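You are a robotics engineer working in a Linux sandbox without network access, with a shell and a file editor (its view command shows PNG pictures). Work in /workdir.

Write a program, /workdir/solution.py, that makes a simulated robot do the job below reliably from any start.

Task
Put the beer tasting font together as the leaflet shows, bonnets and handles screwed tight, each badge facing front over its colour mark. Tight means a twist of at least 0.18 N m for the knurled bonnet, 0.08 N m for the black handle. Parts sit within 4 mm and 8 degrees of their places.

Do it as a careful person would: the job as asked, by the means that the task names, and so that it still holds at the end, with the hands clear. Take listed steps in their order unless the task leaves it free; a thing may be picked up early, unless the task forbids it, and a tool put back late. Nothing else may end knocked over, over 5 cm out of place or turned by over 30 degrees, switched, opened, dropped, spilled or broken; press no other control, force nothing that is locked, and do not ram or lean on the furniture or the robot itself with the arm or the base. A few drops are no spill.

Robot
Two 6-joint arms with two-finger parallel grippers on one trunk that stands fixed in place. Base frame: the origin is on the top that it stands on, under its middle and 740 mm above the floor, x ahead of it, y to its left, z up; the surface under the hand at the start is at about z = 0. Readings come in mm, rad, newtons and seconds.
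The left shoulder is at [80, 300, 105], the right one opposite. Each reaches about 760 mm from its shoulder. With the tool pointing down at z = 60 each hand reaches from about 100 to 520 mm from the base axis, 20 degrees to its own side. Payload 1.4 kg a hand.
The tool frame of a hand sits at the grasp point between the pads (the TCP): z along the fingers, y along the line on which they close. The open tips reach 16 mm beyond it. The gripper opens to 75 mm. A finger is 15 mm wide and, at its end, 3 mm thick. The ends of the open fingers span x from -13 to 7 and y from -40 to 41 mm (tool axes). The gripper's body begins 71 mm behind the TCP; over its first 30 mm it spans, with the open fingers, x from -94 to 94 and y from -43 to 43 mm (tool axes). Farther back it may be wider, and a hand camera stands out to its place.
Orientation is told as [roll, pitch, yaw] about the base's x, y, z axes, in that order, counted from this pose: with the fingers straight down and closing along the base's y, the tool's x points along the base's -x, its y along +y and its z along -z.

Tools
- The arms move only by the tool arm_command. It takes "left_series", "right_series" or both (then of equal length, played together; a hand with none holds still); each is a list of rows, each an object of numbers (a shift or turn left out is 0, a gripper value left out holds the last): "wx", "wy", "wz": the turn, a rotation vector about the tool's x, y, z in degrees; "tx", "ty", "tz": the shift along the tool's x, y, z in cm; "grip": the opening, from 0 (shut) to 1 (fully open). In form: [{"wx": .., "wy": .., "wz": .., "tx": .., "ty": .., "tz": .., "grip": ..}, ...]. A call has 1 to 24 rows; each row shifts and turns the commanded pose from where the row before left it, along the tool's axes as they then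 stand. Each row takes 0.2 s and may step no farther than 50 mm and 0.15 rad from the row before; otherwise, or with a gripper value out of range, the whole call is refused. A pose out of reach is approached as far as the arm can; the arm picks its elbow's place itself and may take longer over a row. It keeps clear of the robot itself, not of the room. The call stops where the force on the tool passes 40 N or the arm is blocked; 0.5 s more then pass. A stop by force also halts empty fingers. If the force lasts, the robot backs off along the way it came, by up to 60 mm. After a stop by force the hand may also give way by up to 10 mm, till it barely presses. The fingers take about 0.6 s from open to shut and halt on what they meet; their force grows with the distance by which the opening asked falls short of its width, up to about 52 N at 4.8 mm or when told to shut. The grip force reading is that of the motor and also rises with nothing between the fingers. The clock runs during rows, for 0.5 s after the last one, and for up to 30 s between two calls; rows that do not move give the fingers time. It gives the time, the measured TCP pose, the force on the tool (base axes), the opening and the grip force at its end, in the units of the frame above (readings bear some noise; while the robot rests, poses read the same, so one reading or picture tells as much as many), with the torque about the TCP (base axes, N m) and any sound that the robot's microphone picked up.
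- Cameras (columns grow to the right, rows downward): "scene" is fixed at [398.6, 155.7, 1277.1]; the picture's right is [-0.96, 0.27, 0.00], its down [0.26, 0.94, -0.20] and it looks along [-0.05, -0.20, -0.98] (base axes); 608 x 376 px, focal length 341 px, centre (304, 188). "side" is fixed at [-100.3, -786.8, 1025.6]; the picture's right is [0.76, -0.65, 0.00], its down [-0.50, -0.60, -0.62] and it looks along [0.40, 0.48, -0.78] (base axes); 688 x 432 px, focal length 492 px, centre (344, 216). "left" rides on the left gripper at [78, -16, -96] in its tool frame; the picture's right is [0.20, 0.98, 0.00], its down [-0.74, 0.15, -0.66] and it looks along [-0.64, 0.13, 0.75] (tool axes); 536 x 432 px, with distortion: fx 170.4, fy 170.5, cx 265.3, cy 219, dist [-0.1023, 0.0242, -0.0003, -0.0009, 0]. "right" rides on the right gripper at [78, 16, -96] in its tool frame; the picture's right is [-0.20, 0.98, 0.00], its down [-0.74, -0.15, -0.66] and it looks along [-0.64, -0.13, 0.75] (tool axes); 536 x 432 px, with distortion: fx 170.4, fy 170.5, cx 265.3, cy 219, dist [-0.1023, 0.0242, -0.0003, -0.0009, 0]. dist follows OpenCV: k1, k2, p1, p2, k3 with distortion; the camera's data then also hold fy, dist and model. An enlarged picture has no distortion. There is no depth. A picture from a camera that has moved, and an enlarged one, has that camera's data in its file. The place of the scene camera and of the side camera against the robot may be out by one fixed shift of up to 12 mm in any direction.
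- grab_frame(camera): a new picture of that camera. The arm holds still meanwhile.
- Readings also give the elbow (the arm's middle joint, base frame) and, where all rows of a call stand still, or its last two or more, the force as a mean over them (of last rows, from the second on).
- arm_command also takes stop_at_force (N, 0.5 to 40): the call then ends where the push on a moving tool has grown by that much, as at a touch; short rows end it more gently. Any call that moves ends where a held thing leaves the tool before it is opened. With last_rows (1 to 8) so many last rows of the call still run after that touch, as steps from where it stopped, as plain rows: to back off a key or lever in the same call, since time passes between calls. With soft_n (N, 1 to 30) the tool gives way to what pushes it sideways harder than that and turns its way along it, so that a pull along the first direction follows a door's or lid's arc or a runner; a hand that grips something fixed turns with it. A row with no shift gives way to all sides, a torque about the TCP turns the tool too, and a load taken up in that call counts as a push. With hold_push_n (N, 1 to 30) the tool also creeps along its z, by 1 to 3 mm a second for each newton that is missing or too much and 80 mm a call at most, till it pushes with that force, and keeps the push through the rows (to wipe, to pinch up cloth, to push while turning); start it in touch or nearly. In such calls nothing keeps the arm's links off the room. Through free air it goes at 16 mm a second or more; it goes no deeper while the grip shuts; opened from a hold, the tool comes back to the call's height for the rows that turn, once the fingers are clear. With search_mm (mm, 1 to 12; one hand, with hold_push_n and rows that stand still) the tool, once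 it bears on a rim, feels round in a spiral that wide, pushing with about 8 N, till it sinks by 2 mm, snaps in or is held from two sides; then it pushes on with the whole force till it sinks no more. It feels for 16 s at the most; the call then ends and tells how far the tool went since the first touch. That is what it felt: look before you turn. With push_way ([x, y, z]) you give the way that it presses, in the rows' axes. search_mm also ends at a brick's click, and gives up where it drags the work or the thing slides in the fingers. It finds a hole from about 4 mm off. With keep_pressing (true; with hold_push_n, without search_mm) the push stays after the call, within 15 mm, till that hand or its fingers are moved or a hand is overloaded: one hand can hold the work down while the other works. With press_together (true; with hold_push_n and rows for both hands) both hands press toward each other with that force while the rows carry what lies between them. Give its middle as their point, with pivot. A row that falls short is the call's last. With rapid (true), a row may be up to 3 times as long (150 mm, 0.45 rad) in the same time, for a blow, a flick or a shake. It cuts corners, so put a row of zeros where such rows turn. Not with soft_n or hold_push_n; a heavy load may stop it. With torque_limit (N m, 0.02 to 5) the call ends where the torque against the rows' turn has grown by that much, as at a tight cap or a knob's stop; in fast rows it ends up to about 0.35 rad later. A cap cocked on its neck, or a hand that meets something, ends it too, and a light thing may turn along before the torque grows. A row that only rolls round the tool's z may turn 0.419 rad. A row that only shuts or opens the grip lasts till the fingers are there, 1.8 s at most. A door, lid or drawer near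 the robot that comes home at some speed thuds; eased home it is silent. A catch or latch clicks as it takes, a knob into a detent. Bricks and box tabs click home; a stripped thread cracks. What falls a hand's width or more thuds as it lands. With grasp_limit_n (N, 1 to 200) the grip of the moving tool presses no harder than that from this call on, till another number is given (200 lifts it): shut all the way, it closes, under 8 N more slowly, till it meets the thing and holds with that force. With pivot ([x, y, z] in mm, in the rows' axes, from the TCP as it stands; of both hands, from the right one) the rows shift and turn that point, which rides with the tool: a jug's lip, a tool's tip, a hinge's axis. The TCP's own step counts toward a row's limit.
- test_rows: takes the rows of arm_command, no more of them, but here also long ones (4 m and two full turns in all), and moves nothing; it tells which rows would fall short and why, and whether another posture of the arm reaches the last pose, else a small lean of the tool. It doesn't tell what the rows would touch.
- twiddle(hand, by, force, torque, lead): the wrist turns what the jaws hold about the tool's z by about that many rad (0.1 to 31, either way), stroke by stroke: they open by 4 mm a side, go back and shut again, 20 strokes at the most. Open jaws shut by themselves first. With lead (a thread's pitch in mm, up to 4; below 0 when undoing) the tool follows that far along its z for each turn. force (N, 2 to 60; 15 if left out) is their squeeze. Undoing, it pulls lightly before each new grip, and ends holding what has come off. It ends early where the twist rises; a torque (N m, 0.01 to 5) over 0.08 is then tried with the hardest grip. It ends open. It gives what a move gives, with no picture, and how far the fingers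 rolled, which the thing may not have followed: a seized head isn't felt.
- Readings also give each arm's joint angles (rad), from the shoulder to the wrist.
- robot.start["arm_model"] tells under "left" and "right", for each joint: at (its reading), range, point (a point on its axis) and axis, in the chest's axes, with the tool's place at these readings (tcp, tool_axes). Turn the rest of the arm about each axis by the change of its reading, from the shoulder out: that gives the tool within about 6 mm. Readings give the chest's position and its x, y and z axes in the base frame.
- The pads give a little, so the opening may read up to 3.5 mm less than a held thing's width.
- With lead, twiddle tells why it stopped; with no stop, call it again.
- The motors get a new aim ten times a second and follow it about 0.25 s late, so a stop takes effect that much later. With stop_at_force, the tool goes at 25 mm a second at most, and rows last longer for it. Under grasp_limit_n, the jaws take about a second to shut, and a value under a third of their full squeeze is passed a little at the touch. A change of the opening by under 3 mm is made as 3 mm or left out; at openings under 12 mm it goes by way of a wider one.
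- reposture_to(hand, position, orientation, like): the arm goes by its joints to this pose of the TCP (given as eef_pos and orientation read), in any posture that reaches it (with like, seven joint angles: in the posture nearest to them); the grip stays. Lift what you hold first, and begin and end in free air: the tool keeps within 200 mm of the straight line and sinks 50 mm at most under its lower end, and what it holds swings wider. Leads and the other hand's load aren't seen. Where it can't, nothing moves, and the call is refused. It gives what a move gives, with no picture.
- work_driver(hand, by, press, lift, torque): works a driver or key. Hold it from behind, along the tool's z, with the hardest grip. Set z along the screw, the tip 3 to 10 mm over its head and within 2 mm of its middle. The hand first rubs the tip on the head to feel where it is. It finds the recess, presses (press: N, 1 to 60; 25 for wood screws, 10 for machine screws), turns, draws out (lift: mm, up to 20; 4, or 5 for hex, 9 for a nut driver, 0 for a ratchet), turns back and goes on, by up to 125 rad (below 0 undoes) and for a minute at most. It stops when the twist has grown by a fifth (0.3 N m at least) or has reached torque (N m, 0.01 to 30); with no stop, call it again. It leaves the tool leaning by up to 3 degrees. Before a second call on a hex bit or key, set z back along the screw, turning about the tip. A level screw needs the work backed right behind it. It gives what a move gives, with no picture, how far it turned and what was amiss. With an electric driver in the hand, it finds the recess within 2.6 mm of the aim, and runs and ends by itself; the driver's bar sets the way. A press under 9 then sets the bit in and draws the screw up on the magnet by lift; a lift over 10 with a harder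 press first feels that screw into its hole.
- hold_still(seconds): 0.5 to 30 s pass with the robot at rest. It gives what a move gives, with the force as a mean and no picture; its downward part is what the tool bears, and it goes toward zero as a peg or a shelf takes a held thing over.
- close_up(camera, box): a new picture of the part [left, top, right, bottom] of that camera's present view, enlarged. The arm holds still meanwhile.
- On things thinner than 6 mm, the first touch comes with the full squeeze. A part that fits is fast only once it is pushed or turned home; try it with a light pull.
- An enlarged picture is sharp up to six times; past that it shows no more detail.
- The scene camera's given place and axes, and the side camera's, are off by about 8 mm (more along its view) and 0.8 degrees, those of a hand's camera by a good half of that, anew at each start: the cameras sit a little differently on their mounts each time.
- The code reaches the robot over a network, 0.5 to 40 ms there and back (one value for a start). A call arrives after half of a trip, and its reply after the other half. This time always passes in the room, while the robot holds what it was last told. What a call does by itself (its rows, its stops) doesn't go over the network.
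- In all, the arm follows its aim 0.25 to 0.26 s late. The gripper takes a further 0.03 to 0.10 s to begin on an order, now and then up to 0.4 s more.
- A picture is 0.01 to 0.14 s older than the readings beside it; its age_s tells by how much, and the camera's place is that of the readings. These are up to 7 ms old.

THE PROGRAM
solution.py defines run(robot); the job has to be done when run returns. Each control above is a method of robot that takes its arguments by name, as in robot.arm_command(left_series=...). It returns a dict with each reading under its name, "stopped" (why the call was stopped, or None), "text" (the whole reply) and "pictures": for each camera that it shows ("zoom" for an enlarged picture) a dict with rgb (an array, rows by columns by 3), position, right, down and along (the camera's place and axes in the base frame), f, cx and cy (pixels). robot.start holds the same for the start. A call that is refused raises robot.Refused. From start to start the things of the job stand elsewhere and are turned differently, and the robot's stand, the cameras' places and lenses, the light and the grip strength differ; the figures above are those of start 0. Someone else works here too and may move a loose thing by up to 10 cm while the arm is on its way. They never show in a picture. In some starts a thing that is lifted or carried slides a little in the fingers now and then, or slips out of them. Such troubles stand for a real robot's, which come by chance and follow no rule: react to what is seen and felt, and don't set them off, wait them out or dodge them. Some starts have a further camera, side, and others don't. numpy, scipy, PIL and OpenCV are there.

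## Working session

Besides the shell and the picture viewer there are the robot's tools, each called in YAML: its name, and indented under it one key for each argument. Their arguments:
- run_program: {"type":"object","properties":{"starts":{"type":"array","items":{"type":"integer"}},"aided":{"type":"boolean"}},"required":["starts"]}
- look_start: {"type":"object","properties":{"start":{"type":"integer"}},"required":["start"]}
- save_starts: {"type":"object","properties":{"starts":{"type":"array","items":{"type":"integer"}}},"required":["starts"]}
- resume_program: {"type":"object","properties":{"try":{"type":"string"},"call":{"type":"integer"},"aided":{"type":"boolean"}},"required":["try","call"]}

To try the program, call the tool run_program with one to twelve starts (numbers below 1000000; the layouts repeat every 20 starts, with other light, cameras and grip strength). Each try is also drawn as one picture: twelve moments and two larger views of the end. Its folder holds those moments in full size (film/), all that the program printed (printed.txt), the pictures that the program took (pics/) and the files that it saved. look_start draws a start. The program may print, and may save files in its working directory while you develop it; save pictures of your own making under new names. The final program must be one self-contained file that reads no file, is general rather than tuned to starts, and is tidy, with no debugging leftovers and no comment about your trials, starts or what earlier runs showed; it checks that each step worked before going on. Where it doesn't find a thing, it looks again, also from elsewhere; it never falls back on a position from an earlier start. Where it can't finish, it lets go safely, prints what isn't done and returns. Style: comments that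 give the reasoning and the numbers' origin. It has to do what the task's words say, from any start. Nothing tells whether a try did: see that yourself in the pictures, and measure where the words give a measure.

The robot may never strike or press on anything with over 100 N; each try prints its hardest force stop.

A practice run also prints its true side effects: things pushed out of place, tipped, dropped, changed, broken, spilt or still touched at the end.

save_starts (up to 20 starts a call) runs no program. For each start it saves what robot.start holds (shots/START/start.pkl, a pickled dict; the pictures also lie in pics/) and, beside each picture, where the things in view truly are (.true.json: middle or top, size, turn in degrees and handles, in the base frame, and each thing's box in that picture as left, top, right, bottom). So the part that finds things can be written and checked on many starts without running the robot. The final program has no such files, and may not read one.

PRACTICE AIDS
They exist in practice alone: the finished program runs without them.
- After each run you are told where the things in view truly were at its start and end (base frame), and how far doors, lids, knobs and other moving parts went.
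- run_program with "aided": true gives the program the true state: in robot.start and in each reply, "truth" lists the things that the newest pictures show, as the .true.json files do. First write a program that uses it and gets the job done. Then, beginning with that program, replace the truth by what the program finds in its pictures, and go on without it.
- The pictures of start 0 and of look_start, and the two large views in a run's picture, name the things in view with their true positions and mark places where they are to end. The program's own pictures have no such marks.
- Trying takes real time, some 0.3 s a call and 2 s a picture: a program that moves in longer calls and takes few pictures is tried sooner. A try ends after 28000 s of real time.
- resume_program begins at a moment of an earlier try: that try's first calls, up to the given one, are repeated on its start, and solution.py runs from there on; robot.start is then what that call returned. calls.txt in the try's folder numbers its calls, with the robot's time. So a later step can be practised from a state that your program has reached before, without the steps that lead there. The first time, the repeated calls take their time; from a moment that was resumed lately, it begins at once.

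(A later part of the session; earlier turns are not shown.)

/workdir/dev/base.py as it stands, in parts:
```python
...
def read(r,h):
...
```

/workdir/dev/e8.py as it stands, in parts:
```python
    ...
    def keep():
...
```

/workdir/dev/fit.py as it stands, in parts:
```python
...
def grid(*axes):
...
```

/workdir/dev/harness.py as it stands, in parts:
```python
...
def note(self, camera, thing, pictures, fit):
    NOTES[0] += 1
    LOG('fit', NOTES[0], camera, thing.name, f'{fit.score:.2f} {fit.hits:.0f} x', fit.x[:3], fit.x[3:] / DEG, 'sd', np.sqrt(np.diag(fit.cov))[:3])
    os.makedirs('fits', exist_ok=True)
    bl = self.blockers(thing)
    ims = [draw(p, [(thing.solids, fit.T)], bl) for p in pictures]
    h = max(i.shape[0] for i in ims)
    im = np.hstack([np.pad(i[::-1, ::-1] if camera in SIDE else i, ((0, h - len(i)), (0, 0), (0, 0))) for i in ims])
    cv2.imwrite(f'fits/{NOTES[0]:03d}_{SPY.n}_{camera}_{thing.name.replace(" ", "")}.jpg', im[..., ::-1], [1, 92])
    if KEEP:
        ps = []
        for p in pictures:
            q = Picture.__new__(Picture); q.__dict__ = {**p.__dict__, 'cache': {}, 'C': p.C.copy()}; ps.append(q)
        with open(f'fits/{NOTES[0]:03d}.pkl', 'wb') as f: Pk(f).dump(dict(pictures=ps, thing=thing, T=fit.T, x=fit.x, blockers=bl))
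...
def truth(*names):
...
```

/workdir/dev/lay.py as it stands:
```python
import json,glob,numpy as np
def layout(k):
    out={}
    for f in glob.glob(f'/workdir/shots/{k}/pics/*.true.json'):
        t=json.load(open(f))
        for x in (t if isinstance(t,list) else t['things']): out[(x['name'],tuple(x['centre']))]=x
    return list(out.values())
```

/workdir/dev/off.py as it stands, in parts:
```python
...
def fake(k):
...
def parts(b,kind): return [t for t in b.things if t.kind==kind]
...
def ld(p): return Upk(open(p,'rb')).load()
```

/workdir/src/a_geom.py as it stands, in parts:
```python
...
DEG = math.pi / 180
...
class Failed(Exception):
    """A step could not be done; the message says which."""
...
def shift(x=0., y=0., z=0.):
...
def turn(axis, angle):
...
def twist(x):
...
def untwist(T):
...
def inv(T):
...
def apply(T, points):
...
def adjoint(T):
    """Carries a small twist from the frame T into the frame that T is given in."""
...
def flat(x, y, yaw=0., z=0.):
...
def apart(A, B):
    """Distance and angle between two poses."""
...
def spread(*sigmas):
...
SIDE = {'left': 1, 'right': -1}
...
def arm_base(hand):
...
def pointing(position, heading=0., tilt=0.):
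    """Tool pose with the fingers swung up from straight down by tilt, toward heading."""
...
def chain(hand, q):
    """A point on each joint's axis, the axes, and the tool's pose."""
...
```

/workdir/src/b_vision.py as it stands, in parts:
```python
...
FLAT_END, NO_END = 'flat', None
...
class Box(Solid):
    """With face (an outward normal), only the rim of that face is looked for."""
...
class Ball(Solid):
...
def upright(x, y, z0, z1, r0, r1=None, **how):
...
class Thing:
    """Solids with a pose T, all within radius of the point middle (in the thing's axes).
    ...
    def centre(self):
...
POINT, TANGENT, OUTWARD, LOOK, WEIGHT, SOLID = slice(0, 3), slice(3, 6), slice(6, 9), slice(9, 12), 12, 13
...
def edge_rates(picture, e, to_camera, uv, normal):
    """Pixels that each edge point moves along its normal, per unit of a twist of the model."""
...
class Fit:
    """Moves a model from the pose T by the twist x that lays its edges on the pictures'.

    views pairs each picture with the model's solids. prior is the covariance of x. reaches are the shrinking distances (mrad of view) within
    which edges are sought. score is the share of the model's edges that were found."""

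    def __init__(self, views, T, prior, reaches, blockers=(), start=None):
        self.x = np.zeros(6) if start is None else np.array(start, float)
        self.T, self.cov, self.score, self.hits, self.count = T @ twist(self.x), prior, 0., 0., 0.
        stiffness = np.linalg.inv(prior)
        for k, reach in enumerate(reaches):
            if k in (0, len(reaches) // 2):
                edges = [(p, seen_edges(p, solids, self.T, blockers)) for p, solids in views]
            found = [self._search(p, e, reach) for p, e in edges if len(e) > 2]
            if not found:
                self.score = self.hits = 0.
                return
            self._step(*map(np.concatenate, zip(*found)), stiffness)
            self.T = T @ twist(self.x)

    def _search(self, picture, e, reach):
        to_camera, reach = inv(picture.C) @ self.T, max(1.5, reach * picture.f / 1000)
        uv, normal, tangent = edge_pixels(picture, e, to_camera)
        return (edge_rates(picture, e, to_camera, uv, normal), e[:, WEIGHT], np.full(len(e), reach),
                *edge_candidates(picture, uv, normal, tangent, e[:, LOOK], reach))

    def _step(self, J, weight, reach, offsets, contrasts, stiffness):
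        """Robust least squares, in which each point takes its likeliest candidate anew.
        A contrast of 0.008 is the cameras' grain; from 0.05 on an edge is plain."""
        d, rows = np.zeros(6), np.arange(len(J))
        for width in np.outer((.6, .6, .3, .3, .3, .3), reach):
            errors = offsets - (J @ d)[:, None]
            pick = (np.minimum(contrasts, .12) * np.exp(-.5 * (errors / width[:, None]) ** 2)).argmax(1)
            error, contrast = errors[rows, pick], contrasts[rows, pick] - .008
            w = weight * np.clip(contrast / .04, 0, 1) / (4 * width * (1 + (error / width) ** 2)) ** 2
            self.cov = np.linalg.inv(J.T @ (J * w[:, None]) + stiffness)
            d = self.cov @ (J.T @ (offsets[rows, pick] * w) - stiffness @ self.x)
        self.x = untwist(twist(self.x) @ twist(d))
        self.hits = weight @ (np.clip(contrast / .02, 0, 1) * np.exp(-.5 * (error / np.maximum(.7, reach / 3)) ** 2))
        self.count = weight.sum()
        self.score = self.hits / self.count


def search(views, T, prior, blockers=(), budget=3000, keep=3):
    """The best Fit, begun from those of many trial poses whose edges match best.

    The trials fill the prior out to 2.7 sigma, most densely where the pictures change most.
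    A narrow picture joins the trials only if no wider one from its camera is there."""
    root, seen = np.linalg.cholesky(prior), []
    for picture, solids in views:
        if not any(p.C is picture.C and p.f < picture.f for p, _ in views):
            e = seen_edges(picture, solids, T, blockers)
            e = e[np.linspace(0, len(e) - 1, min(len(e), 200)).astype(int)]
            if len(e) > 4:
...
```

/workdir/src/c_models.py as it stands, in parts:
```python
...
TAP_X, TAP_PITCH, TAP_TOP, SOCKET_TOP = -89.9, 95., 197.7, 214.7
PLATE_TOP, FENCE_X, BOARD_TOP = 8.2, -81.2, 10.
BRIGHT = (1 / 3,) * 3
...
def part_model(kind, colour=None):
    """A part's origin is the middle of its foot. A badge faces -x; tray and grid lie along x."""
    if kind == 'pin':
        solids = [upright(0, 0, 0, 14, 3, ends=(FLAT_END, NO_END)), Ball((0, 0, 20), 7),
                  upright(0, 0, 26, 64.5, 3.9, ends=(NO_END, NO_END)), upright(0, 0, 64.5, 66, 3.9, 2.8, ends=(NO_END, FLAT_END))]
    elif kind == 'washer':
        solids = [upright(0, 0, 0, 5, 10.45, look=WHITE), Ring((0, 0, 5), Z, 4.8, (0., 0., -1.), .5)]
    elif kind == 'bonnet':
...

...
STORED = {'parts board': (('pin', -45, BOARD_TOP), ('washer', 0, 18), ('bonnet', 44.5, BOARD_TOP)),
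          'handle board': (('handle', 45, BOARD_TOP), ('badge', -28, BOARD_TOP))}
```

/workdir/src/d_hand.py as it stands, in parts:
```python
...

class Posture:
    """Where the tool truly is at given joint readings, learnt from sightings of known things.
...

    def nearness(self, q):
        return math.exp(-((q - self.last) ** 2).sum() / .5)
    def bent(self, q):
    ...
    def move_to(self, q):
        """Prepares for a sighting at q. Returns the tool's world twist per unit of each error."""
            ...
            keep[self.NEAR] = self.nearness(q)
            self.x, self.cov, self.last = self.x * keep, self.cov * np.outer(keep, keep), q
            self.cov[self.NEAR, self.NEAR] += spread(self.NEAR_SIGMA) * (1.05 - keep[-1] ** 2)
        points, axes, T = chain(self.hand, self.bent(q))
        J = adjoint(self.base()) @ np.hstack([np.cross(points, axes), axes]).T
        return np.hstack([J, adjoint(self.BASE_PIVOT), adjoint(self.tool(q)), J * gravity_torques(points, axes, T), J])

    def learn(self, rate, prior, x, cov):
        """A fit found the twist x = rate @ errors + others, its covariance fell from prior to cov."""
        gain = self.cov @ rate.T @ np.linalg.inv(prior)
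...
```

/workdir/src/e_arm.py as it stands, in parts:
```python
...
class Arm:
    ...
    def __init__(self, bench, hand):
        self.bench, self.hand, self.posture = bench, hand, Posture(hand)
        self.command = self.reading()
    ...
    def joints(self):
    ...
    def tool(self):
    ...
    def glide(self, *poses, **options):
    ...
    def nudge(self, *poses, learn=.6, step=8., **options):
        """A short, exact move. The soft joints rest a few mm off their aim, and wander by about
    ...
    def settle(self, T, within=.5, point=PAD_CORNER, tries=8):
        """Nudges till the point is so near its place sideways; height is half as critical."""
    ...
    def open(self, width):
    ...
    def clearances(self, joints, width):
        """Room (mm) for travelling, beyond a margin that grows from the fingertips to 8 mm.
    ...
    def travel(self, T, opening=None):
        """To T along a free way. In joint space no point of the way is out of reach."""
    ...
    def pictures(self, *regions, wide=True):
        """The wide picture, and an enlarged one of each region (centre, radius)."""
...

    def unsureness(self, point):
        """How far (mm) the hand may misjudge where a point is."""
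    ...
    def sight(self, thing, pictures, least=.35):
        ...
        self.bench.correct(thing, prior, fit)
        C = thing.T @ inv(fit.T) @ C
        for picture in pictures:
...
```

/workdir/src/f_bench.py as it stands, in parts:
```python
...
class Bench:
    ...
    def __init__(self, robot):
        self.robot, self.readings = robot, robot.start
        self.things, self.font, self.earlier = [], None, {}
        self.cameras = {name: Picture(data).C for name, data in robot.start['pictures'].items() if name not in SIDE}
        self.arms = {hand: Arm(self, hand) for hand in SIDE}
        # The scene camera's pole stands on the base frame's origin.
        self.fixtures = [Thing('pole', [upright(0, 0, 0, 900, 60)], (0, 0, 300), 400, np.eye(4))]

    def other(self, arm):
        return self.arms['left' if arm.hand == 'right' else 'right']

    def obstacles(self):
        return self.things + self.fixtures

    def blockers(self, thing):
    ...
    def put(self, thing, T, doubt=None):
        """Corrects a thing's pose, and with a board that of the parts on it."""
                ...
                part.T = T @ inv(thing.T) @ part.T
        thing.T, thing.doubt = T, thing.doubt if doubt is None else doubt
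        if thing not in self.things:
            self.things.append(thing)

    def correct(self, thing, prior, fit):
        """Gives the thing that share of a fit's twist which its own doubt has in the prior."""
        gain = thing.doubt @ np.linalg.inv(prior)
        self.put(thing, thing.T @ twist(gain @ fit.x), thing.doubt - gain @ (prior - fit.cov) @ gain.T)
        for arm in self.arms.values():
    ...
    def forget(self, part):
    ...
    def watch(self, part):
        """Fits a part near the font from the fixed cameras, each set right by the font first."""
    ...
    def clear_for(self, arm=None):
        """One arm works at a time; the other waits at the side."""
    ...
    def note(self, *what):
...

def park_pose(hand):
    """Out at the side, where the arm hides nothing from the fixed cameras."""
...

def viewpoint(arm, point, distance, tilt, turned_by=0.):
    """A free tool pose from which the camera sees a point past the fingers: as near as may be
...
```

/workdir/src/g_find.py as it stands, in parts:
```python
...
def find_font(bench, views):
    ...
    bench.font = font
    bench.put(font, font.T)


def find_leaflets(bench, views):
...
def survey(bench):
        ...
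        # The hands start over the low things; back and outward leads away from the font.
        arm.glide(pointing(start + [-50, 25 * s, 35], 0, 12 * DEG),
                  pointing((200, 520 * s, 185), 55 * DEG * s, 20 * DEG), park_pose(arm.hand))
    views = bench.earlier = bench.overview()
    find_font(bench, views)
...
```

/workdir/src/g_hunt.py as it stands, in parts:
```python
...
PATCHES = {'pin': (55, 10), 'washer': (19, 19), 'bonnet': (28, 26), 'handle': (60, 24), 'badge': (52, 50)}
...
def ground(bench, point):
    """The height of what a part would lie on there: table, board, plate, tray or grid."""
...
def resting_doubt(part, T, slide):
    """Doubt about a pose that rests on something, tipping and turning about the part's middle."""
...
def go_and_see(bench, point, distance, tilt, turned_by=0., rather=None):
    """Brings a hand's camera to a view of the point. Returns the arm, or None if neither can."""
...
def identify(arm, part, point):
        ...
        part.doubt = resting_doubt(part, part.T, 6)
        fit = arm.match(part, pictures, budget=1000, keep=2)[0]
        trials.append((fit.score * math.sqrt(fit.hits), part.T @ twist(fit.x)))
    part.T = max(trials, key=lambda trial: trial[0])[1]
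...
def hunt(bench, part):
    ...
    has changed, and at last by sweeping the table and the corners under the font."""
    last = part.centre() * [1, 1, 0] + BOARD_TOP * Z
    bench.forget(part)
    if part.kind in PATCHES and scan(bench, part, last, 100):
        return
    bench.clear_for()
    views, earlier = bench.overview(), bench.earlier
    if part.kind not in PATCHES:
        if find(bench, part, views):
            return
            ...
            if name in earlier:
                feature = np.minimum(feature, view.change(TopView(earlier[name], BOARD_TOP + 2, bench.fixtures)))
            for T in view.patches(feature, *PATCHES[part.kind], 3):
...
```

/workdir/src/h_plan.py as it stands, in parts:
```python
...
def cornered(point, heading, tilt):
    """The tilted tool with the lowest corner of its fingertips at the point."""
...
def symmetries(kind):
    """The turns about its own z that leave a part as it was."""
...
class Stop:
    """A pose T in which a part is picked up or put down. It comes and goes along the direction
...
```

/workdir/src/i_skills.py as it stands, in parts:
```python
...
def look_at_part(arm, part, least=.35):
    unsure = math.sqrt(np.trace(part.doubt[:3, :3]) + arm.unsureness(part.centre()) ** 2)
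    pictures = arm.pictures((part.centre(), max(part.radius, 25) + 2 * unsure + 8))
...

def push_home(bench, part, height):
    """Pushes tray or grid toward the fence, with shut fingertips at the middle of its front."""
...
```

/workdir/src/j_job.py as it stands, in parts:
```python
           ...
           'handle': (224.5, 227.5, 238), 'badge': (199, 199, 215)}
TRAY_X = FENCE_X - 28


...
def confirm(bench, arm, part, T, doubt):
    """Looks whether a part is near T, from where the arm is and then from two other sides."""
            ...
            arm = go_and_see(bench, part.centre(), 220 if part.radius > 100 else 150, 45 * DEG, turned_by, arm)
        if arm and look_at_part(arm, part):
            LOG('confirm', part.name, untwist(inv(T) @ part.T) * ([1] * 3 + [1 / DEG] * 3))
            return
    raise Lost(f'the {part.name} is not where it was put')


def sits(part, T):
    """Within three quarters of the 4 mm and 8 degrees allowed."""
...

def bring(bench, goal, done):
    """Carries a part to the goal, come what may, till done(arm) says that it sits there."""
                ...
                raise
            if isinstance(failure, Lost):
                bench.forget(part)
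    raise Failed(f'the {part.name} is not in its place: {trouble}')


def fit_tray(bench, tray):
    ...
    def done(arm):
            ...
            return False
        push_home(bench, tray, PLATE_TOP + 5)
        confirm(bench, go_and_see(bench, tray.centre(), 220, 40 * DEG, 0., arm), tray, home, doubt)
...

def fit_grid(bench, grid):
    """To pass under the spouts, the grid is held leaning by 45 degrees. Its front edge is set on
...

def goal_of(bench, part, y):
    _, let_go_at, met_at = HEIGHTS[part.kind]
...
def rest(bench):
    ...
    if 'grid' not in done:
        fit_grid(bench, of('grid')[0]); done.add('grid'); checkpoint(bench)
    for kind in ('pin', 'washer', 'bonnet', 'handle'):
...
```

View /tmp/a.png

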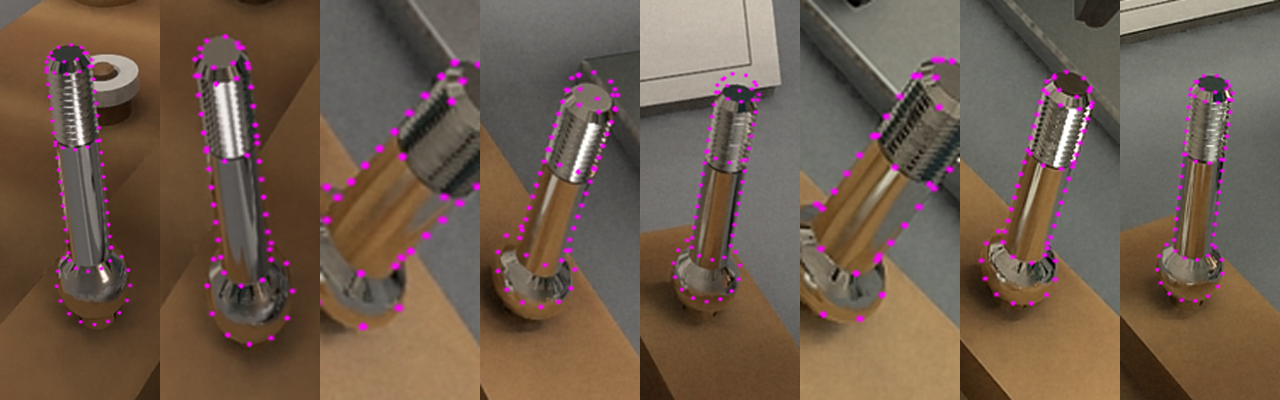

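```bash
cd /workdir; cat > dev/t15.py <<'E'
exec(open('dev/off.py').read())
ims=[]
for r,n,pt,rad in (('025_start0',76,None,0),('025_start0',120,None,0),('025_start0',80,None,0),('025_start1',73,None,0),('025_start1',59,None,0),('025_start1',71,None,0)):
    d=ld(f'runs/{r}/fits/{n:03d}.pkl');p=d['pictures'][-1]
    im=p.rgb[::-1,::-1] if p.rgb.shape[1]==536 else p.rgb[:,76:612]
    ims.append(np.uint8(255*(im/255.)**.65))
cv2.imwrite('/tmp/a.png',np.vstack([np.hstack(ims[:3]),np.hstack(ims[3:])])[...,::-1])
E
python dev/t15.py; ./lg 025_start0 139 181 -m | grep -v '^ #' | cut -c1-150;  ./lg 025_start1 145 192 -m | grep -e over -e down | cut -c1-100; grep -h -o '"name": "drip grid"[^}]*' shots/0/pics/000_scene.true.json
```

```text
[139] confirm tray [-0.85 -1.29 -0.22 0.2 0.02 -0.36]
[139] checkpoint 139
[139] carry grid right final 0.93 [50.1 0. 23.9 0. 2.8 0. ] #53gri.83/229 #54gri.78/318 #55gri.76/366 #56gri.59/255 #57fon.73/225^2 #58gri.72/316 #59f
[167] over [-11.04 0.49 11.18] #63fon.64/193 #64gri.70/305 #65fon.79/515 #66gri.67/148 #67fon.83/514 #68gri.81/201
[174] over [-10.76 0. 11.31]
[175] down 7.0 [-4.28 -0.53 6.39] [-1.4, 1.3, 1.6]
[176] down -2.0 [2.31 -0.35 0.71] [-0.6, 0.9, 1.7] #69fon.77/218 #70gri.71/281^3
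[181] confirm grid [-0.02 -2.54 0.51 2.02 -0.13 -0.26]
[181] checkpoint 181
[181] carry pin right final 0.99 [-1.9 0. 57.1 0. 2.5 0. ]
[175] over [-13.5 0.15 9.07] #66fon.51/121 #67gri.70/340 #68fon.85/430 #69gri.77/172 #70fon.84/434 #
[185] over [-12.64 -0.19 10.82]
[186] down 7.0 [-6.87 -0.63 6.63] [-0.1, 1.1, -1.6]
[187] down -2.0 [0.34 -1.47 -0.21] [-1.1, 0.0, -0.5] #72fon.76/255 #73gri.82/328^2
"name": "drip grid", "centre": [372.0, -618.0, 7.0], "size": [270.0, 56.0, 14.0], "yaw": -114.0, "tilt": 0, "foot_top_z": [0.0, 14.0], "box": [248, 41, 274, 103]Traceback (most recent call last):
  File "/workdir/dev/t15.py", line 7, in <module>
    cv2.imwrite('/tmp/a.png',np.vstack([np.hstack(ims[:3]),np.hstack(ims[3:])])[...,::-1])
                                                           ~~~~~~~~~^^^^^^^^^
    return _nx.concatenate(arrs, 1, dtype=dtype, casting=casting)
           ~~~~~~~~~~~~~~~^^^^^^^^^^^^^^^^^^^^^^^^^^^^^^^^^^^^^^^
ValueError: all the input array dimensions except for the concatenation axis must match exactly, but along dimension 0, the array at index 0 has size 434 and the array at index 2 has size 432
```

View /tmp/a.png

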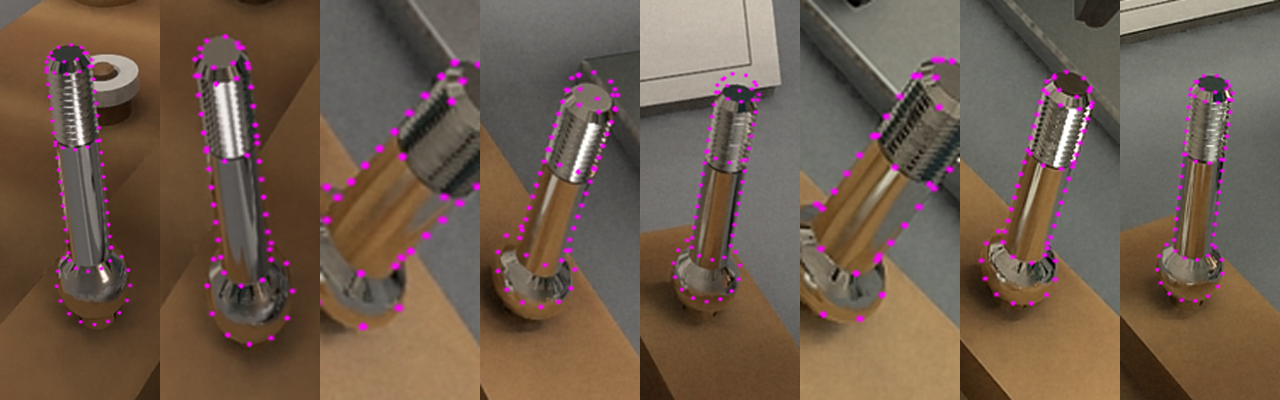

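```bash
cd /workdir; sed -i 's/ims.append(np.uint8(255\*(im\/255.)\*\*.65))/ims.append(cv2.resize(np.uint8(255*(im\/255.)**.65),(536,432)))/' dev/t15.py; python dev/t15.py
```

```text
(no output)
```

View /tmp/a.png

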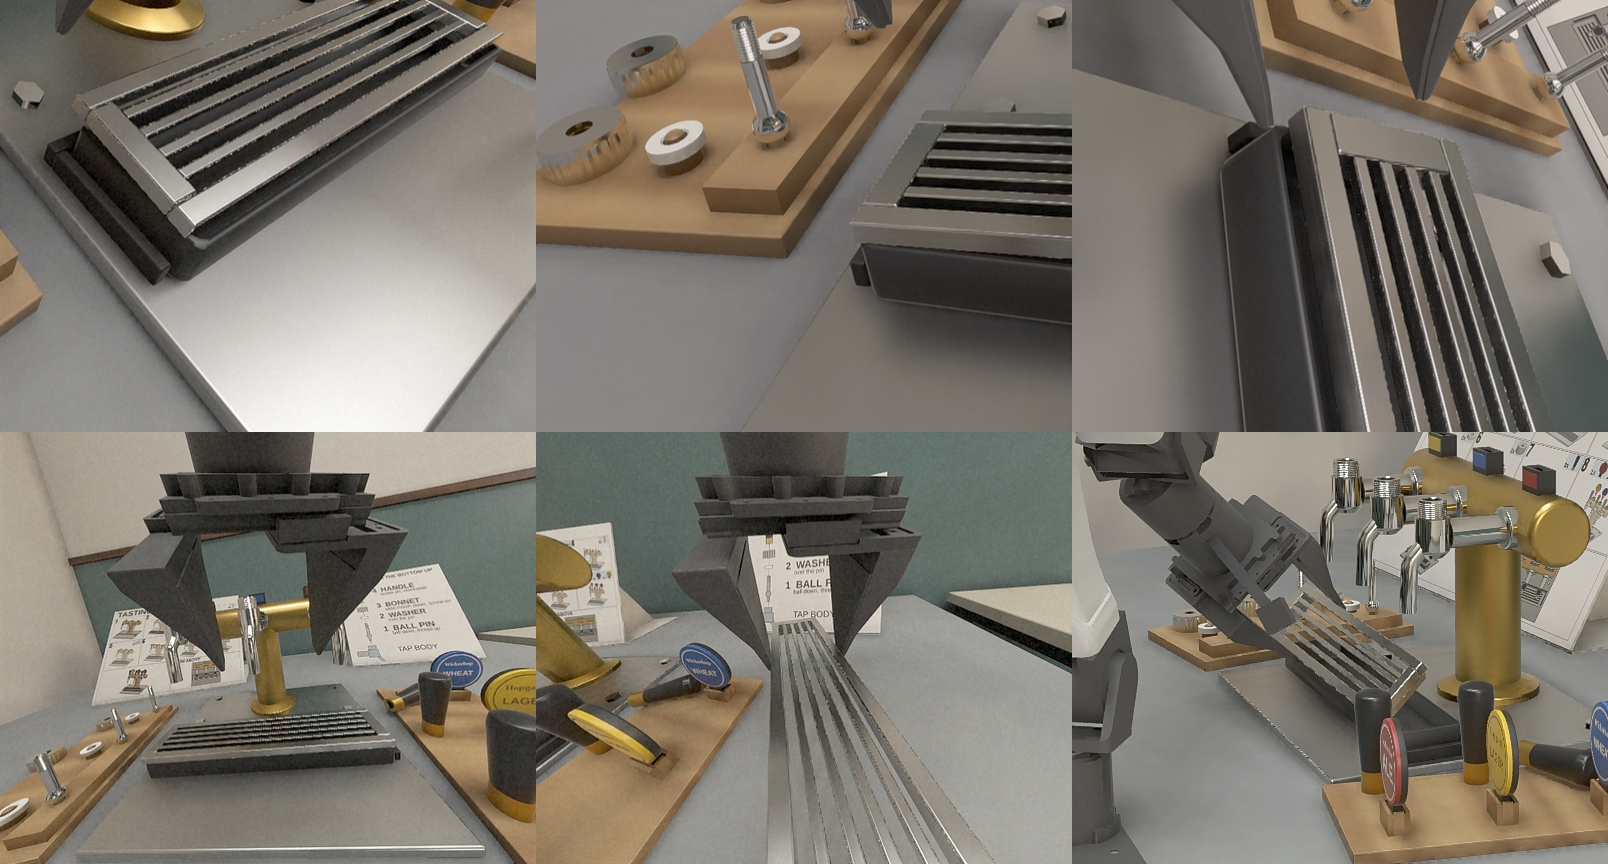

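```bash
cd /workdir; cat > /tmp/ed.py <<'E'
def sub(f,a,b,n=1):
    p='/workdir/src/'+f;s=open(p).read()
    assert s.count(a)>=1,(f,a[:60]);assert n!=1 or s.count(a)==1,('many',f,a[:60])
    open(p,'w').write(s.replace(a,b))
def cut(f,a,b,new):
    p='/workdir/src/'+f;s=open(p).read();i=s.index(a);j=s.index(b,i+1) if b else len(s)
    open(p,'w').write(s[:i]+new+s[j:])
E
cp /tmp/ed.py dev/ed.py; python - <<'E'
exec(open('/workdir/dev/ed.py').read())
# pin model
cut('c_models.py',"        solids = [upright(0, 0, 0, 14, 3,","    elif kind == 'washer'","""        # Chrome mirrors its surroundings along the outline, so the rims count for more.
        foot = dict(ends=(FLAT_END, NO_END))
        solids = [upright(0, 0, 0, 14, 3, **foot), Ball((0, 0, 19.7), 6.8, weight=.7),
                  upright(0, 0, 25.4, 50, 3.9, weight=.7, **foot), upright(0, 0, 50, 64.3, 3.95, **foot),
                  upright(0, 0, 64.3, 66, 3.95, 2.9, weight=2.)]
""")
# balanced score
sub('b_vision.py',"""        return (edge_rates(picture, e, to_camera, uv, normal), e[:, WEIGHT], np.full(len(e), reach),
""","""        side = np.round(np.arctan2(*normal.T) * 4 / math.pi).astype(int) % 8
        return (edge_rates(picture, e, to_camera, uv, normal), e[:, WEIGHT], np.full(len(e), reach), side,
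""")
sub('b_vision.py',"def _step(self, J, weight, reach, offsets,","def _step(self, J, weight, reach, side, offsets,")
cut('b_vision.py',"        self.hits = weight @ (np.clip","\n\ndef search","""        found = np.clip(contrast / .02, 0, 1) * np.exp(-.5 * (error / np.maximum(.7, reach / 3)) ** 2)
        self.hits = weight @ found
        self.score = self.hits / weight.sum()
        evened = weight / (np.bincount(side, weight)[side] + .03 * weight.sum())
        self.all_round = evened @ found / evened.sum()
""")
cut('b_vision.py',"    views pairs each picture","    def __init__(self, views",'''    views pairs each picture with the model's solids, and prior is the covariance of x. reaches
    are the shrinking distances (mrad of view) within which edges are sought. hits counts the
    edge points found and score is their share. all_round is that share with all sides of the
    outline counting alike, so that two parallel lines do not pass for a pin."""

''')
sub('b_vision.py',"""        self.T, self.cov, self.score, self.hits, self.count = T @ twist(self.x), prior, 0., 0., 0.
""","""        self.T, self.cov = T @ twist(self.x), prior
""")
sub('b_vision.py',"self.score = self.hits = 0.","self.score = self.all_round = self.hits = 0.")
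# joint filter
cut('d_hand.py',"class Posture:","    def nearness",'''class Doubts:
    """The covariance of a Kalman filter over the errors of both arms and both boards."""

    SLOTS = {'left': slice(0, 30), 'right': slice(30, 60), 'parts board': slice(60, 66), 'handle board': slice(66, 72)}

    def __init__(self):
        self.cov = np.zeros((72, 72))

    def renew(self, name, cov, keep=0.):
        """Of name's errors the share keep stays, and new ones with this covariance are added."""
        shares = np.ones(72)
        shares[self.SLOTS[name]] = keep
        self.cov *= np.outer(shares, shares)
        self.cov[self.SLOTS[name], self.SLOTS[name]] += cov

    def learn(self, rate, prior, fit):
        """A fit found the twist rate @ errors + others, of covariance prior. Returns the errors."""
        gain = self.cov @ rate.T @ np.linalg.inv(prior)
        self.cov -= gain @ (prior - fit.cov) @ gain.T
        return {name: gain[slot] @ fit.x for name, slot in self.SLOTS.items()}


class Posture:
    """Where the tool truly is at given joint readings, learnt from sightings of known things.

    x holds the joints' zero errors, the base's and the tool's offsets, the joints' give under
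    gravity, and a rest that holds only near the last sighting. Together they reach 20 mm and
    6 degrees; what is left after a few sightings is about a millimetre."""

    ZERO, BASE, TOOL, GIVE, NEAR = slice(0, 6), slice(6, 12), slice(12, 18), slice(18, 24), slice(24, 30)
    NEAR_SIGMA = (.0015, .0015, .0015, .0025, .0025, .0025)
    BASE_PIVOT = shift(400, 0, 0)

    def __init__(self, hand, doubts):
        self.hand, self.doubts, self.last = hand, doubts, np.zeros(6)
        self.x = np.zeros(30)
        self.x[self.GIVE] = 0, .001, .001, .002, 0, 0
        doubts.renew(hand, spread((.015, .015, .02, .04, .04, .05), (15, 15, 8, .02, .02, .015),
                                  [1.2] * 3, [.008] * 3, (0, .001, .0015, .005, .005, 0), self.NEAR_SIGMA))

''')
cut('d_hand.py',"            self.x, self.cov, self.last","        points, axes, T = chain(self.hand, self.bent(q))\n        J","""            self.x, self.last = self.x * keep, q
            self.doubts.renew(self.hand, spread([0] * 24, self.NEAR_SIGMA) * (1.05 - keep[-1] ** 2), keep)
""")
cut('d_hand.py',"\n    def learn(self, rate, prior, x, cov)",None,"")
sub('e_arm.py',"Posture(hand)","Posture(hand, bench.doubts)")
cut('e_arm.py',"    def unsureness","        C = thing.T @ inv(fit.T) @ C",'''    def expect(self, thing):
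        """How the twist by which this hand misjudges a thing goes with the errors of arms and
        boards, and that twist's covariance."""
        rate, board = np.zeros((6, 72)), thing.board or thing
        if thing is not self.held:
            rate[:, Doubts.SLOTS[self.hand]] = -adjoint(inv(thing.T)) @ self.posture.move_to(self.joints())
        if board.name in Doubts.SLOTS:
            rate[:, Doubts.SLOTS[board.name]] = adjoint(inv(thing.T) @ board.T)
        return rate, rate @ self.bench.doubts.cov @ rate.T + thing.doubt + spread([.2] * 3, [.001] * 3)

    def match(self, thing, pictures, **effort):
        """Fits a thing in this hand's pictures."""
        prior, C = self.expect(thing)[1], self.tool() @ self.mount
        for picture in pictures:
            picture.C = C
        return search([(p, thing.solids) for p in pictures], thing.T, prior, self.bench.blockers(thing), **effort)

    def sight(self, thing, pictures, least=.35):
        """Fits a thing. If the share least of its edges is found, the misfit is shared out
        between the thing's pose and the arm's errors. Returns whether it was."""
        fit, (rate, prior), C = self.match(thing, pictures), self.expect(thing), pictures[0].C
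        self.bench.note(self.hand, thing, pictures, fit)
        if min(fit.score, fit.all_round) < least or fit.hits < 20:
            return False
        self.bench.learn(rate, prior, fit)
        self.bench.correct(thing, prior, fit)
''')
sub('f_bench.py',"self.things, self.font, self.earlier = [], None, {}","self.things, self.font, self.earlier, self.doubts = [], None, {}, Doubts()")
cut('f_bench.py',"        # The scene camera's pole","    def other",'''        # The scene camera's pole stands on the base frame's origin.
        self.pole = Thing('pole', [upright(0, 0, 0, 900, 60)], (0, 0, 300), 400, np.eye(4))
        # The font stands about in the middle of the table, 840 mm from the wall on its left.
        self.wall = Thing('wall', [Box((-900, 760, 0), (900, 900, 900))], (0, 0, 0), 1500, shift(y=-190))

''')
sub('f_bench.py',"self.things + self.fixtures","self.things + [self.pole, self.wall]")
sub('f_bench.py',"""        thing.T, thing.doubt = T, thing.doubt if doubt is None else doubt
""","""        thing.T = T
        if doubt is not None and thing.name in STORED:
            self.doubts.renew(thing.name, doubt)
        elif doubt is not None:
            thing.doubt = doubt
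""")
sub('f_bench.py',"""    def correct(self, thing, prior, fit):
""","""    def learn(self, rate, prior, fit):
        errors = self.doubts.learn(rate, prior, fit)
        for hand, arm in self.arms.items():
            arm.posture.x += errors[hand]
        for board in self.things:
            if board.name in STORED:
                self.put(board, board.T @ twist(errors[board.name]))

    def correct(self, thing, prior, fit):
""")
sub('f_bench.py',"self.put(thing, thing.T @ twist(gain @ fit.x), thing.doubt - gain @ (prior - fit.cov) @ gain.T)","thing.doubt = thing.doubt - gain @ (prior - fit.cov) @ gain.T\n        self.put(thing, thing.T @ twist(gain @ fit.x))")
cut('f_bench.py',"def park_pose","def viewpoint",'''def park_pose(hand, heading=100 * DEG):
    """Drawn in and swung aside: clear of the wall, and hiding little from the fixed cameras."""
    return flat(*arm_base(hand)[:2], heading * SIDE[hand]) @ pointing((190, 0, 285), 0, 35 * DEG)


''')
cut('g_find.py',"        arm.glide(pointing(start","    views = bench.earlier","""        arm.glide(pointing(start + [-50, 25 * s, 35], 0, 12 * DEG), *(park_pose(arm.hand, h * DEG) for h in (25, 50, 75, 100)))
""")
sub('g_find.py',"    bench.put(font, font.T)\n","    bench.put(font, font.T)\n    bench.wall.T = shift(y=max(font.T[1, 3], bench.wall.T[1, 3]))\n")
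sub('g_hunt.py',"bench.fixtures","[bench.pole]")
sub('g_hunt.py',"fit = arm.match(part, pictures, budget=1000, keep=2)[0]\n        trials.append((fit.score * math","fit = arm.match(part, pictures, budget=1000, keep=2)\n        trials.append((fit.all_round * math")
sub('i_skills.py',"unsure = math.sqrt(np.trace(part.doubt[:3, :3]) + arm.unsureness(part.centre()) ** 2)","unsure = math.sqrt(np.trace(arm.expect(part)[1][:3, :3]))")
cut('i_skills.py',"def push_home","\n\n# ====",'''def poke(bench, part, path, leading):
    """Leads the shut fingertips along a path in the font's axes, coming and going from above.
    The path is that of their foremost edge if leading, else that of their lowest."""
    def tips(heading, tilt, aside):
        ahead = leading * (13 * math.cos(tilt) * math.cos(heading) + 3.4 * abs(math.sin(heading)))
        points = [np.add(path[0], (-15, 0, 40)), np.add(path[0], (0, 0, 12)), *path, np.add(path[-1], (-15, 0, 30))]
        return [bench.font.T @ cornered(point + np.array([-ahead, aside, 0]), heading, tilt) for point in points]

    ways = itertools.product(np.arange(-60, 61, 15) * DEG, np.arange(38, 63, 4) * DEG, (0,) if leading else (0, -47, 47))
    options = [(arm.ease(tips(*way), 0, part) - .1 * abs(way[0]), arm, way) for way in ways for arm in bench.arms.values()]
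    ease, arm, way = max(options, key=lambda option: option[0])
    LOG('poke', arm.hand, ease, way)
    if ease < -.15:
        raise Failed(f'no finger reaches the {part.name}')
    far, near, first, *rest, last = tips(*way)
    bench.clear_for(arm)
    arm.travel(far, 0)
    arm.sight(bench.font, arm.pictures((part.centre(), 150)))
    arm.nudge(near)
    arm.settle(near, 1.2, tries=2)
    arm.nudge(first, *rest, learn=0, step=4)
    arm.nudge(last, learn=0, step=12)


def push_home(bench, tray):
    """Pushes the tray by the middle of its front till it lies against the fence."""
    front, home = apply(inv(bench.font.T), tray.centre())[0] - 28, FENCE_X - 55.5
    poke(bench, tray, [(x, 0, PLATE_TOP + 5) for x in (front - 10, home + 3, home - 10)], True)


def slide_grid(bench, grid):
    """Drags a grid whose feet stand on the tray's rim to its place, and rubs it round there.
    Aiming 3 mm under its top presses with a few newtons."""
    x, y, z = apply(inv(bench.font.T) @ grid.T, (0, 0, grid.height))
    rub = [(TRAY_X - 18 + dx, dy, z - 4) for dx, dy in ((0, 0), (0, 3), (0, -3), (-3, 0), (3, 0))]
    poke(bench, grid, [(x - 18, y, z - 4), *rub, (TRAY_X - 15, 0, z + 10)], False)
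''')
sub('j_job.py',"TRAY_X = FENCE_X - 28\n","")
sub('c_models.py',"PLATE_TOP, FENCE_X, BOARD_TOP = 8.2, -81.2, 10.","PLATE_TOP, FENCE_X, TRAY_X, BOARD_TOP = 8.2, -81.2, -109.2, 10.")
sub('j_job.py',"push_home(bench, tray, PLATE_TOP + 5)","push_home(bench, tray)")
sub('j_job.py',"""        if arm and look_at_part(arm, part):
""","""        if arm and look_at_part(arm, part):
            if part.kind not in PATCHES:
                LOG('confirm', part.name, untwist(inv(T) @ part.T) * ([1] * 3 + [1 / DEG] * 3))
                part.doubt = part.doubt + spread(1, 1, 1, .01, .003, .003)
                bench.watch(part)
                truth('tray', 'grid')
""")
cut('j_job.py',"def fit_grid","def goal_of",'''def fit_grid(bench, grid, tray):
    """To pass under the spouts, the grid is held leaning by 45 degrees. Its front edge is set on
    the tray's rim; let go, it tips down, and its chamfered feet centre it. They do so from 2 mm
    too far back to 6 mm too far forward, so the aim is forward."""
    hinge = shift(TRAY_X - 27.8, 0, PLATE_TOP + 22.2)
    leaning, home = (bench.font.T @ shift(x) @ hinge @ turn(Y, -lean) @ flat(27.8, 0, math.pi / 2, -6.2)
                     for x, lean in ((-3.5, 45 * DEG), (0, 0)))

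    def done(arm):
        for tries_left in (3, 2, 1, 0):
            confirm(bench, go_and_see(bench, apply(home, grid.middle), 220, 40 * DEG, 0., arm), grid, home, spread(3, 3, 2, .05, .01, .02))
            if sits(grid, home, 2.2 if tries_left else 3.5):
                return True
            if not tries_left or not sits(grid, home, 20):
                return False
            slide_grid(bench, grid)
            push_home(bench, tray)

    bring(bench, Stop(grid, leaning, 10, leaning[:3, 2]), done)


''')
cut('j_job.py',"def sits","def bring",'''def sits(part, T, within=3.):
    """Whether the part is so near T; 4 mm are allowed."""
    middle = np.linalg.norm(part.centre() - apply(T, part.middle))
    return middle < within and min(apart(part.T, T @ S)[1] for S in symmetries(part.kind)) < 10 * DEG


''')
sub('j_job.py',"fit_grid(bench, of('grid')[0])","fit_grid(bench, of('grid')[0], of('tray')[0])")
sub('j_job.py',"""            if isinstance(failure, Lost):
                bench.forget(part)
""","""            if isinstance(failure, Lost):
                bench.forget(part)
            elif arm is None:
                break
""")
sub('g_hunt.py',"""    last = part.centre() * [1, 1, 0] + BOARD_TOP * Z
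    bench.forget(part)
""","""    last = part.centre() * [1, 1, 0] + BOARD_TOP * Z
    bench.forget(part)
    if ground(bench, last) + part.height > part.centre()[2]:
        part.doubt = resting_doubt(part, part.T, 3)
        arm = go_and_see(bench, part.centre(), 120 + part.radius, 35 * DEG)
        if arm and look_at_part(arm, part, .5):
            return
""")
E
sed -i "s/{fit.score:.2f} {fit.hits:.0f} x/{min(fit.score,fit.all_round):.2f} {fit.hits:.0f} x/" dev/harness.py
cat > dev/p4.py <<'E'
exec(open('dev/off.py').read())
class Stop_(Exception): pass
def LOG(*a): print(*a[1:3],np.round(a[3],2),end=' | ');raise Stop_
for k in map(int,sys.argv[1:]):
    b=fake(k);print(k,end=' ')
    t,g=parts(b,'tray')[0],parts(b,'grid')[0]
    t.T=b.font.T@flat(TRAY_X,0,math.pi/2,8.2);g.T=shift(3,0,18)@t.T
    for f,p in ((slide_grid,g),(push_home,t)):
        try: f(b,p)
        except Stop_: pass
    a=b.arms['left'];print(a.clearances([a.joints()],75),a.joints())
E
./mk && ./par dev/p4.py
```

```text
0 left 1.0 [  0.    0.8 -47. ] | right -0.04488646634503174 [0.  0.8 0. ] | [[ 31.45 190.16]] [ 1.75 -0.47  1.56  1.44  0.    0.  ]
1 right 1.0 [  0.    0.8 -47. ] | right -0.04488864006125037 [0.  0.8 0. ] | [[ 31.45 190.16]] [ 1.75 -0.47  1.56  1.44  0.    0.  ]
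2 right 1.0 [ 0.   0.8 47. ] | right -0.18748013885266804 [-0.26  0.66  0.  ] | [[ 31.45 190.16]] [ 1.75 -0.47  1.56  1.44  0.    0.  ]
3 right 1.0 [  0.    0.8 -47. ] | right -0.04488964540615986 [0.  0.8 0. ] | [[ 31.45 190.16]] [ 1.75 -0.47  1.56  1.44  0.    0.  ]
4 right 1.0 [  0.    0.8 -47. ] | right -0.044886500296410115 [0.  0.8 0. ] | [[ 31.45 190.16]] [ 1.75 -0.47  1.56  1.44  0.    0.  ]
5 right 1.0 [  0.    0.8 -47. ] | right -0.044881959110717684 [0.  0.8 0. ] | [[ 31.45 190.16]] [ 1.75 -0.47  1.56  1.44  0.    0.  ]
6 right 1.0 [  0.    0.8 -47. ] | right -0.04489858071149205 [0.  0.8 0. ] | [[ 31.45 190.16]] [ 1.75 -0.47  1.56  1.44  0.    0.  ]
7 right 1.0 [  0.    0.8 -47. ] | right -0.18747628255783413 [0.26 0.66 0.  ] | [[ 31.45 190.16]] [ 1.75 -0.47  1.56  1.44  0.    0.  ]
8 left 1.0 [  0.    0.8 -47. ] | right -0.04489106848745994 [0.  0.8 0. ] | [[ 31.45 190.16]] [ 1.75 -0.47  1.56  1.44  0.    0.  ]
9 right 1.0 [  0.    0.8 -47. ] | right -0.044891862160710005 [0.  0.8 0. ] | [[ 31.45 190.16]] [ 1.75 -0.47  1.56  1.44  0.    0.  ]
10 right 1.0 [  0.    0.8 -47. ] | right -0.0448957949259175 [0.  0.8 0. ] | [[ 31.45 190.16]] [ 1.75 -0.47  1.56  1.44  0.    0.  ]
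11 right 1.0 [  0.    0.8 -47. ] | right -0.18747598424568468 [0.26 0.66 0.  ] | [[ 31.45 190.16]] [ 1.75 -0.47  1.56  1.44  0.    0.  ]
12 right 1.0 [  0.    0.8 -47. ] | right -0.044884955298501616 [0.  0.8 0. ] | [[ 31.45 190.16]] [ 1.75 -0.47  1.56  1.44  0.    0.  ]
13 left 1.0 [  0.    0.8 -47. ] | right -0.044890084936790975 [0.  0.8 0. ] | [[ 31.45 190.16]] [ 1.75 -0.47  1.56  1.44  0.    0.  ]
14 right 1.0 [  0.    0.8 -47. ] | right -0.04488323278708378 [0.  0.8 0. ] | [[ 31.45 190.16]] [ 1.75 -0.47  1.56  1.44  0.    0.  ]
15 left 1.0 [  0.    0.8 -47. ] | right -0.04489103264681754 [0.  0.8 0. ] | [[ 31.45 190.16]] [ 1.75 -0.47  1.56  1.44  0.    0.  ]
16 left 1.0 [  0.    0.8 -47. ] | right -0.044889944257090364 [0.  0.8 0. ] | [[ 31.45 190.16]] [ 1.75 -0.47  1.56  1.44  0.    0.  ]
17 right 1.0 [  0.    0.8 -47. ] | right -0.04488824663656504 [0.  0.8 0. ] | [[ 31.45 190.16]] [ 1.75 -0.47  1.56  1.44  0.    0.  ]
18 right 1.0 [  0.    0.8 -47. ] | right -0.18747652461299738 [0.26 0.66 0.  ] | [[ 31.45 190.16]] [ 1.75 -0.47  1.56  1.44  0.    0.  ]
19 left 1.0 [  0.    0.8 -47. ] | right -0.04488862786705827 [0.  0.8 0. ] | [[ 31.45 190.16]] [ 1.75 -0.47  1.56  1.44  0.    0.  ]
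```

```bash
cd /workdir; python - <<'E'
exec(open('/workdir/dev/ed.py').read())
sub('i_skills.py',"(x, 0, PLATE_TOP + 5) for x in (front - 10, home + 3,","(x, 0, PLATE_TOP + 8) for x in (front - 10, home + 3,")
sub('i_skills.py',"if ease < -.15:","if ease < -.25:")
sub('i_skills.py',"np.arange(38, 63, 4)","np.arange(38, 57, 3)")
E
cat >> lg <<'E'
E
python - <<'E'
s=open('/workdir/lg').read()
s=s.replace("    if not lo<=n<=hi: continue\n","    if not lo<=n<=hi or re.match(r' *(File \"|[~^]+ *$|try: |rest\\(|raise |Traceback|$)',l): continue\n")
s=s.replace("out+=f' #{f[1]}","out+='' if '-q' in sys.argv and float(f[4])>.5 and x<3.5 else f' #{f[1]}")
open('/workdir/lg','w').write(s)
E
./mk; ./par dev/p4.py | cut -d'|' -f2 | cut -c1-13 | xargs
```

```text
right 0.0235 right 0.0235 right -0.005 right 0.0235 right 0.0235 left 0.02428 right 0.0235 right -0.043 right 0.0235 right 0.0321 right 0.0235 right -0.080 right 0.0235 right 0.0235 left 0.04723 right 0.0235 right 0.0235 right 0.0235 right -0.122 left 0.03789
```

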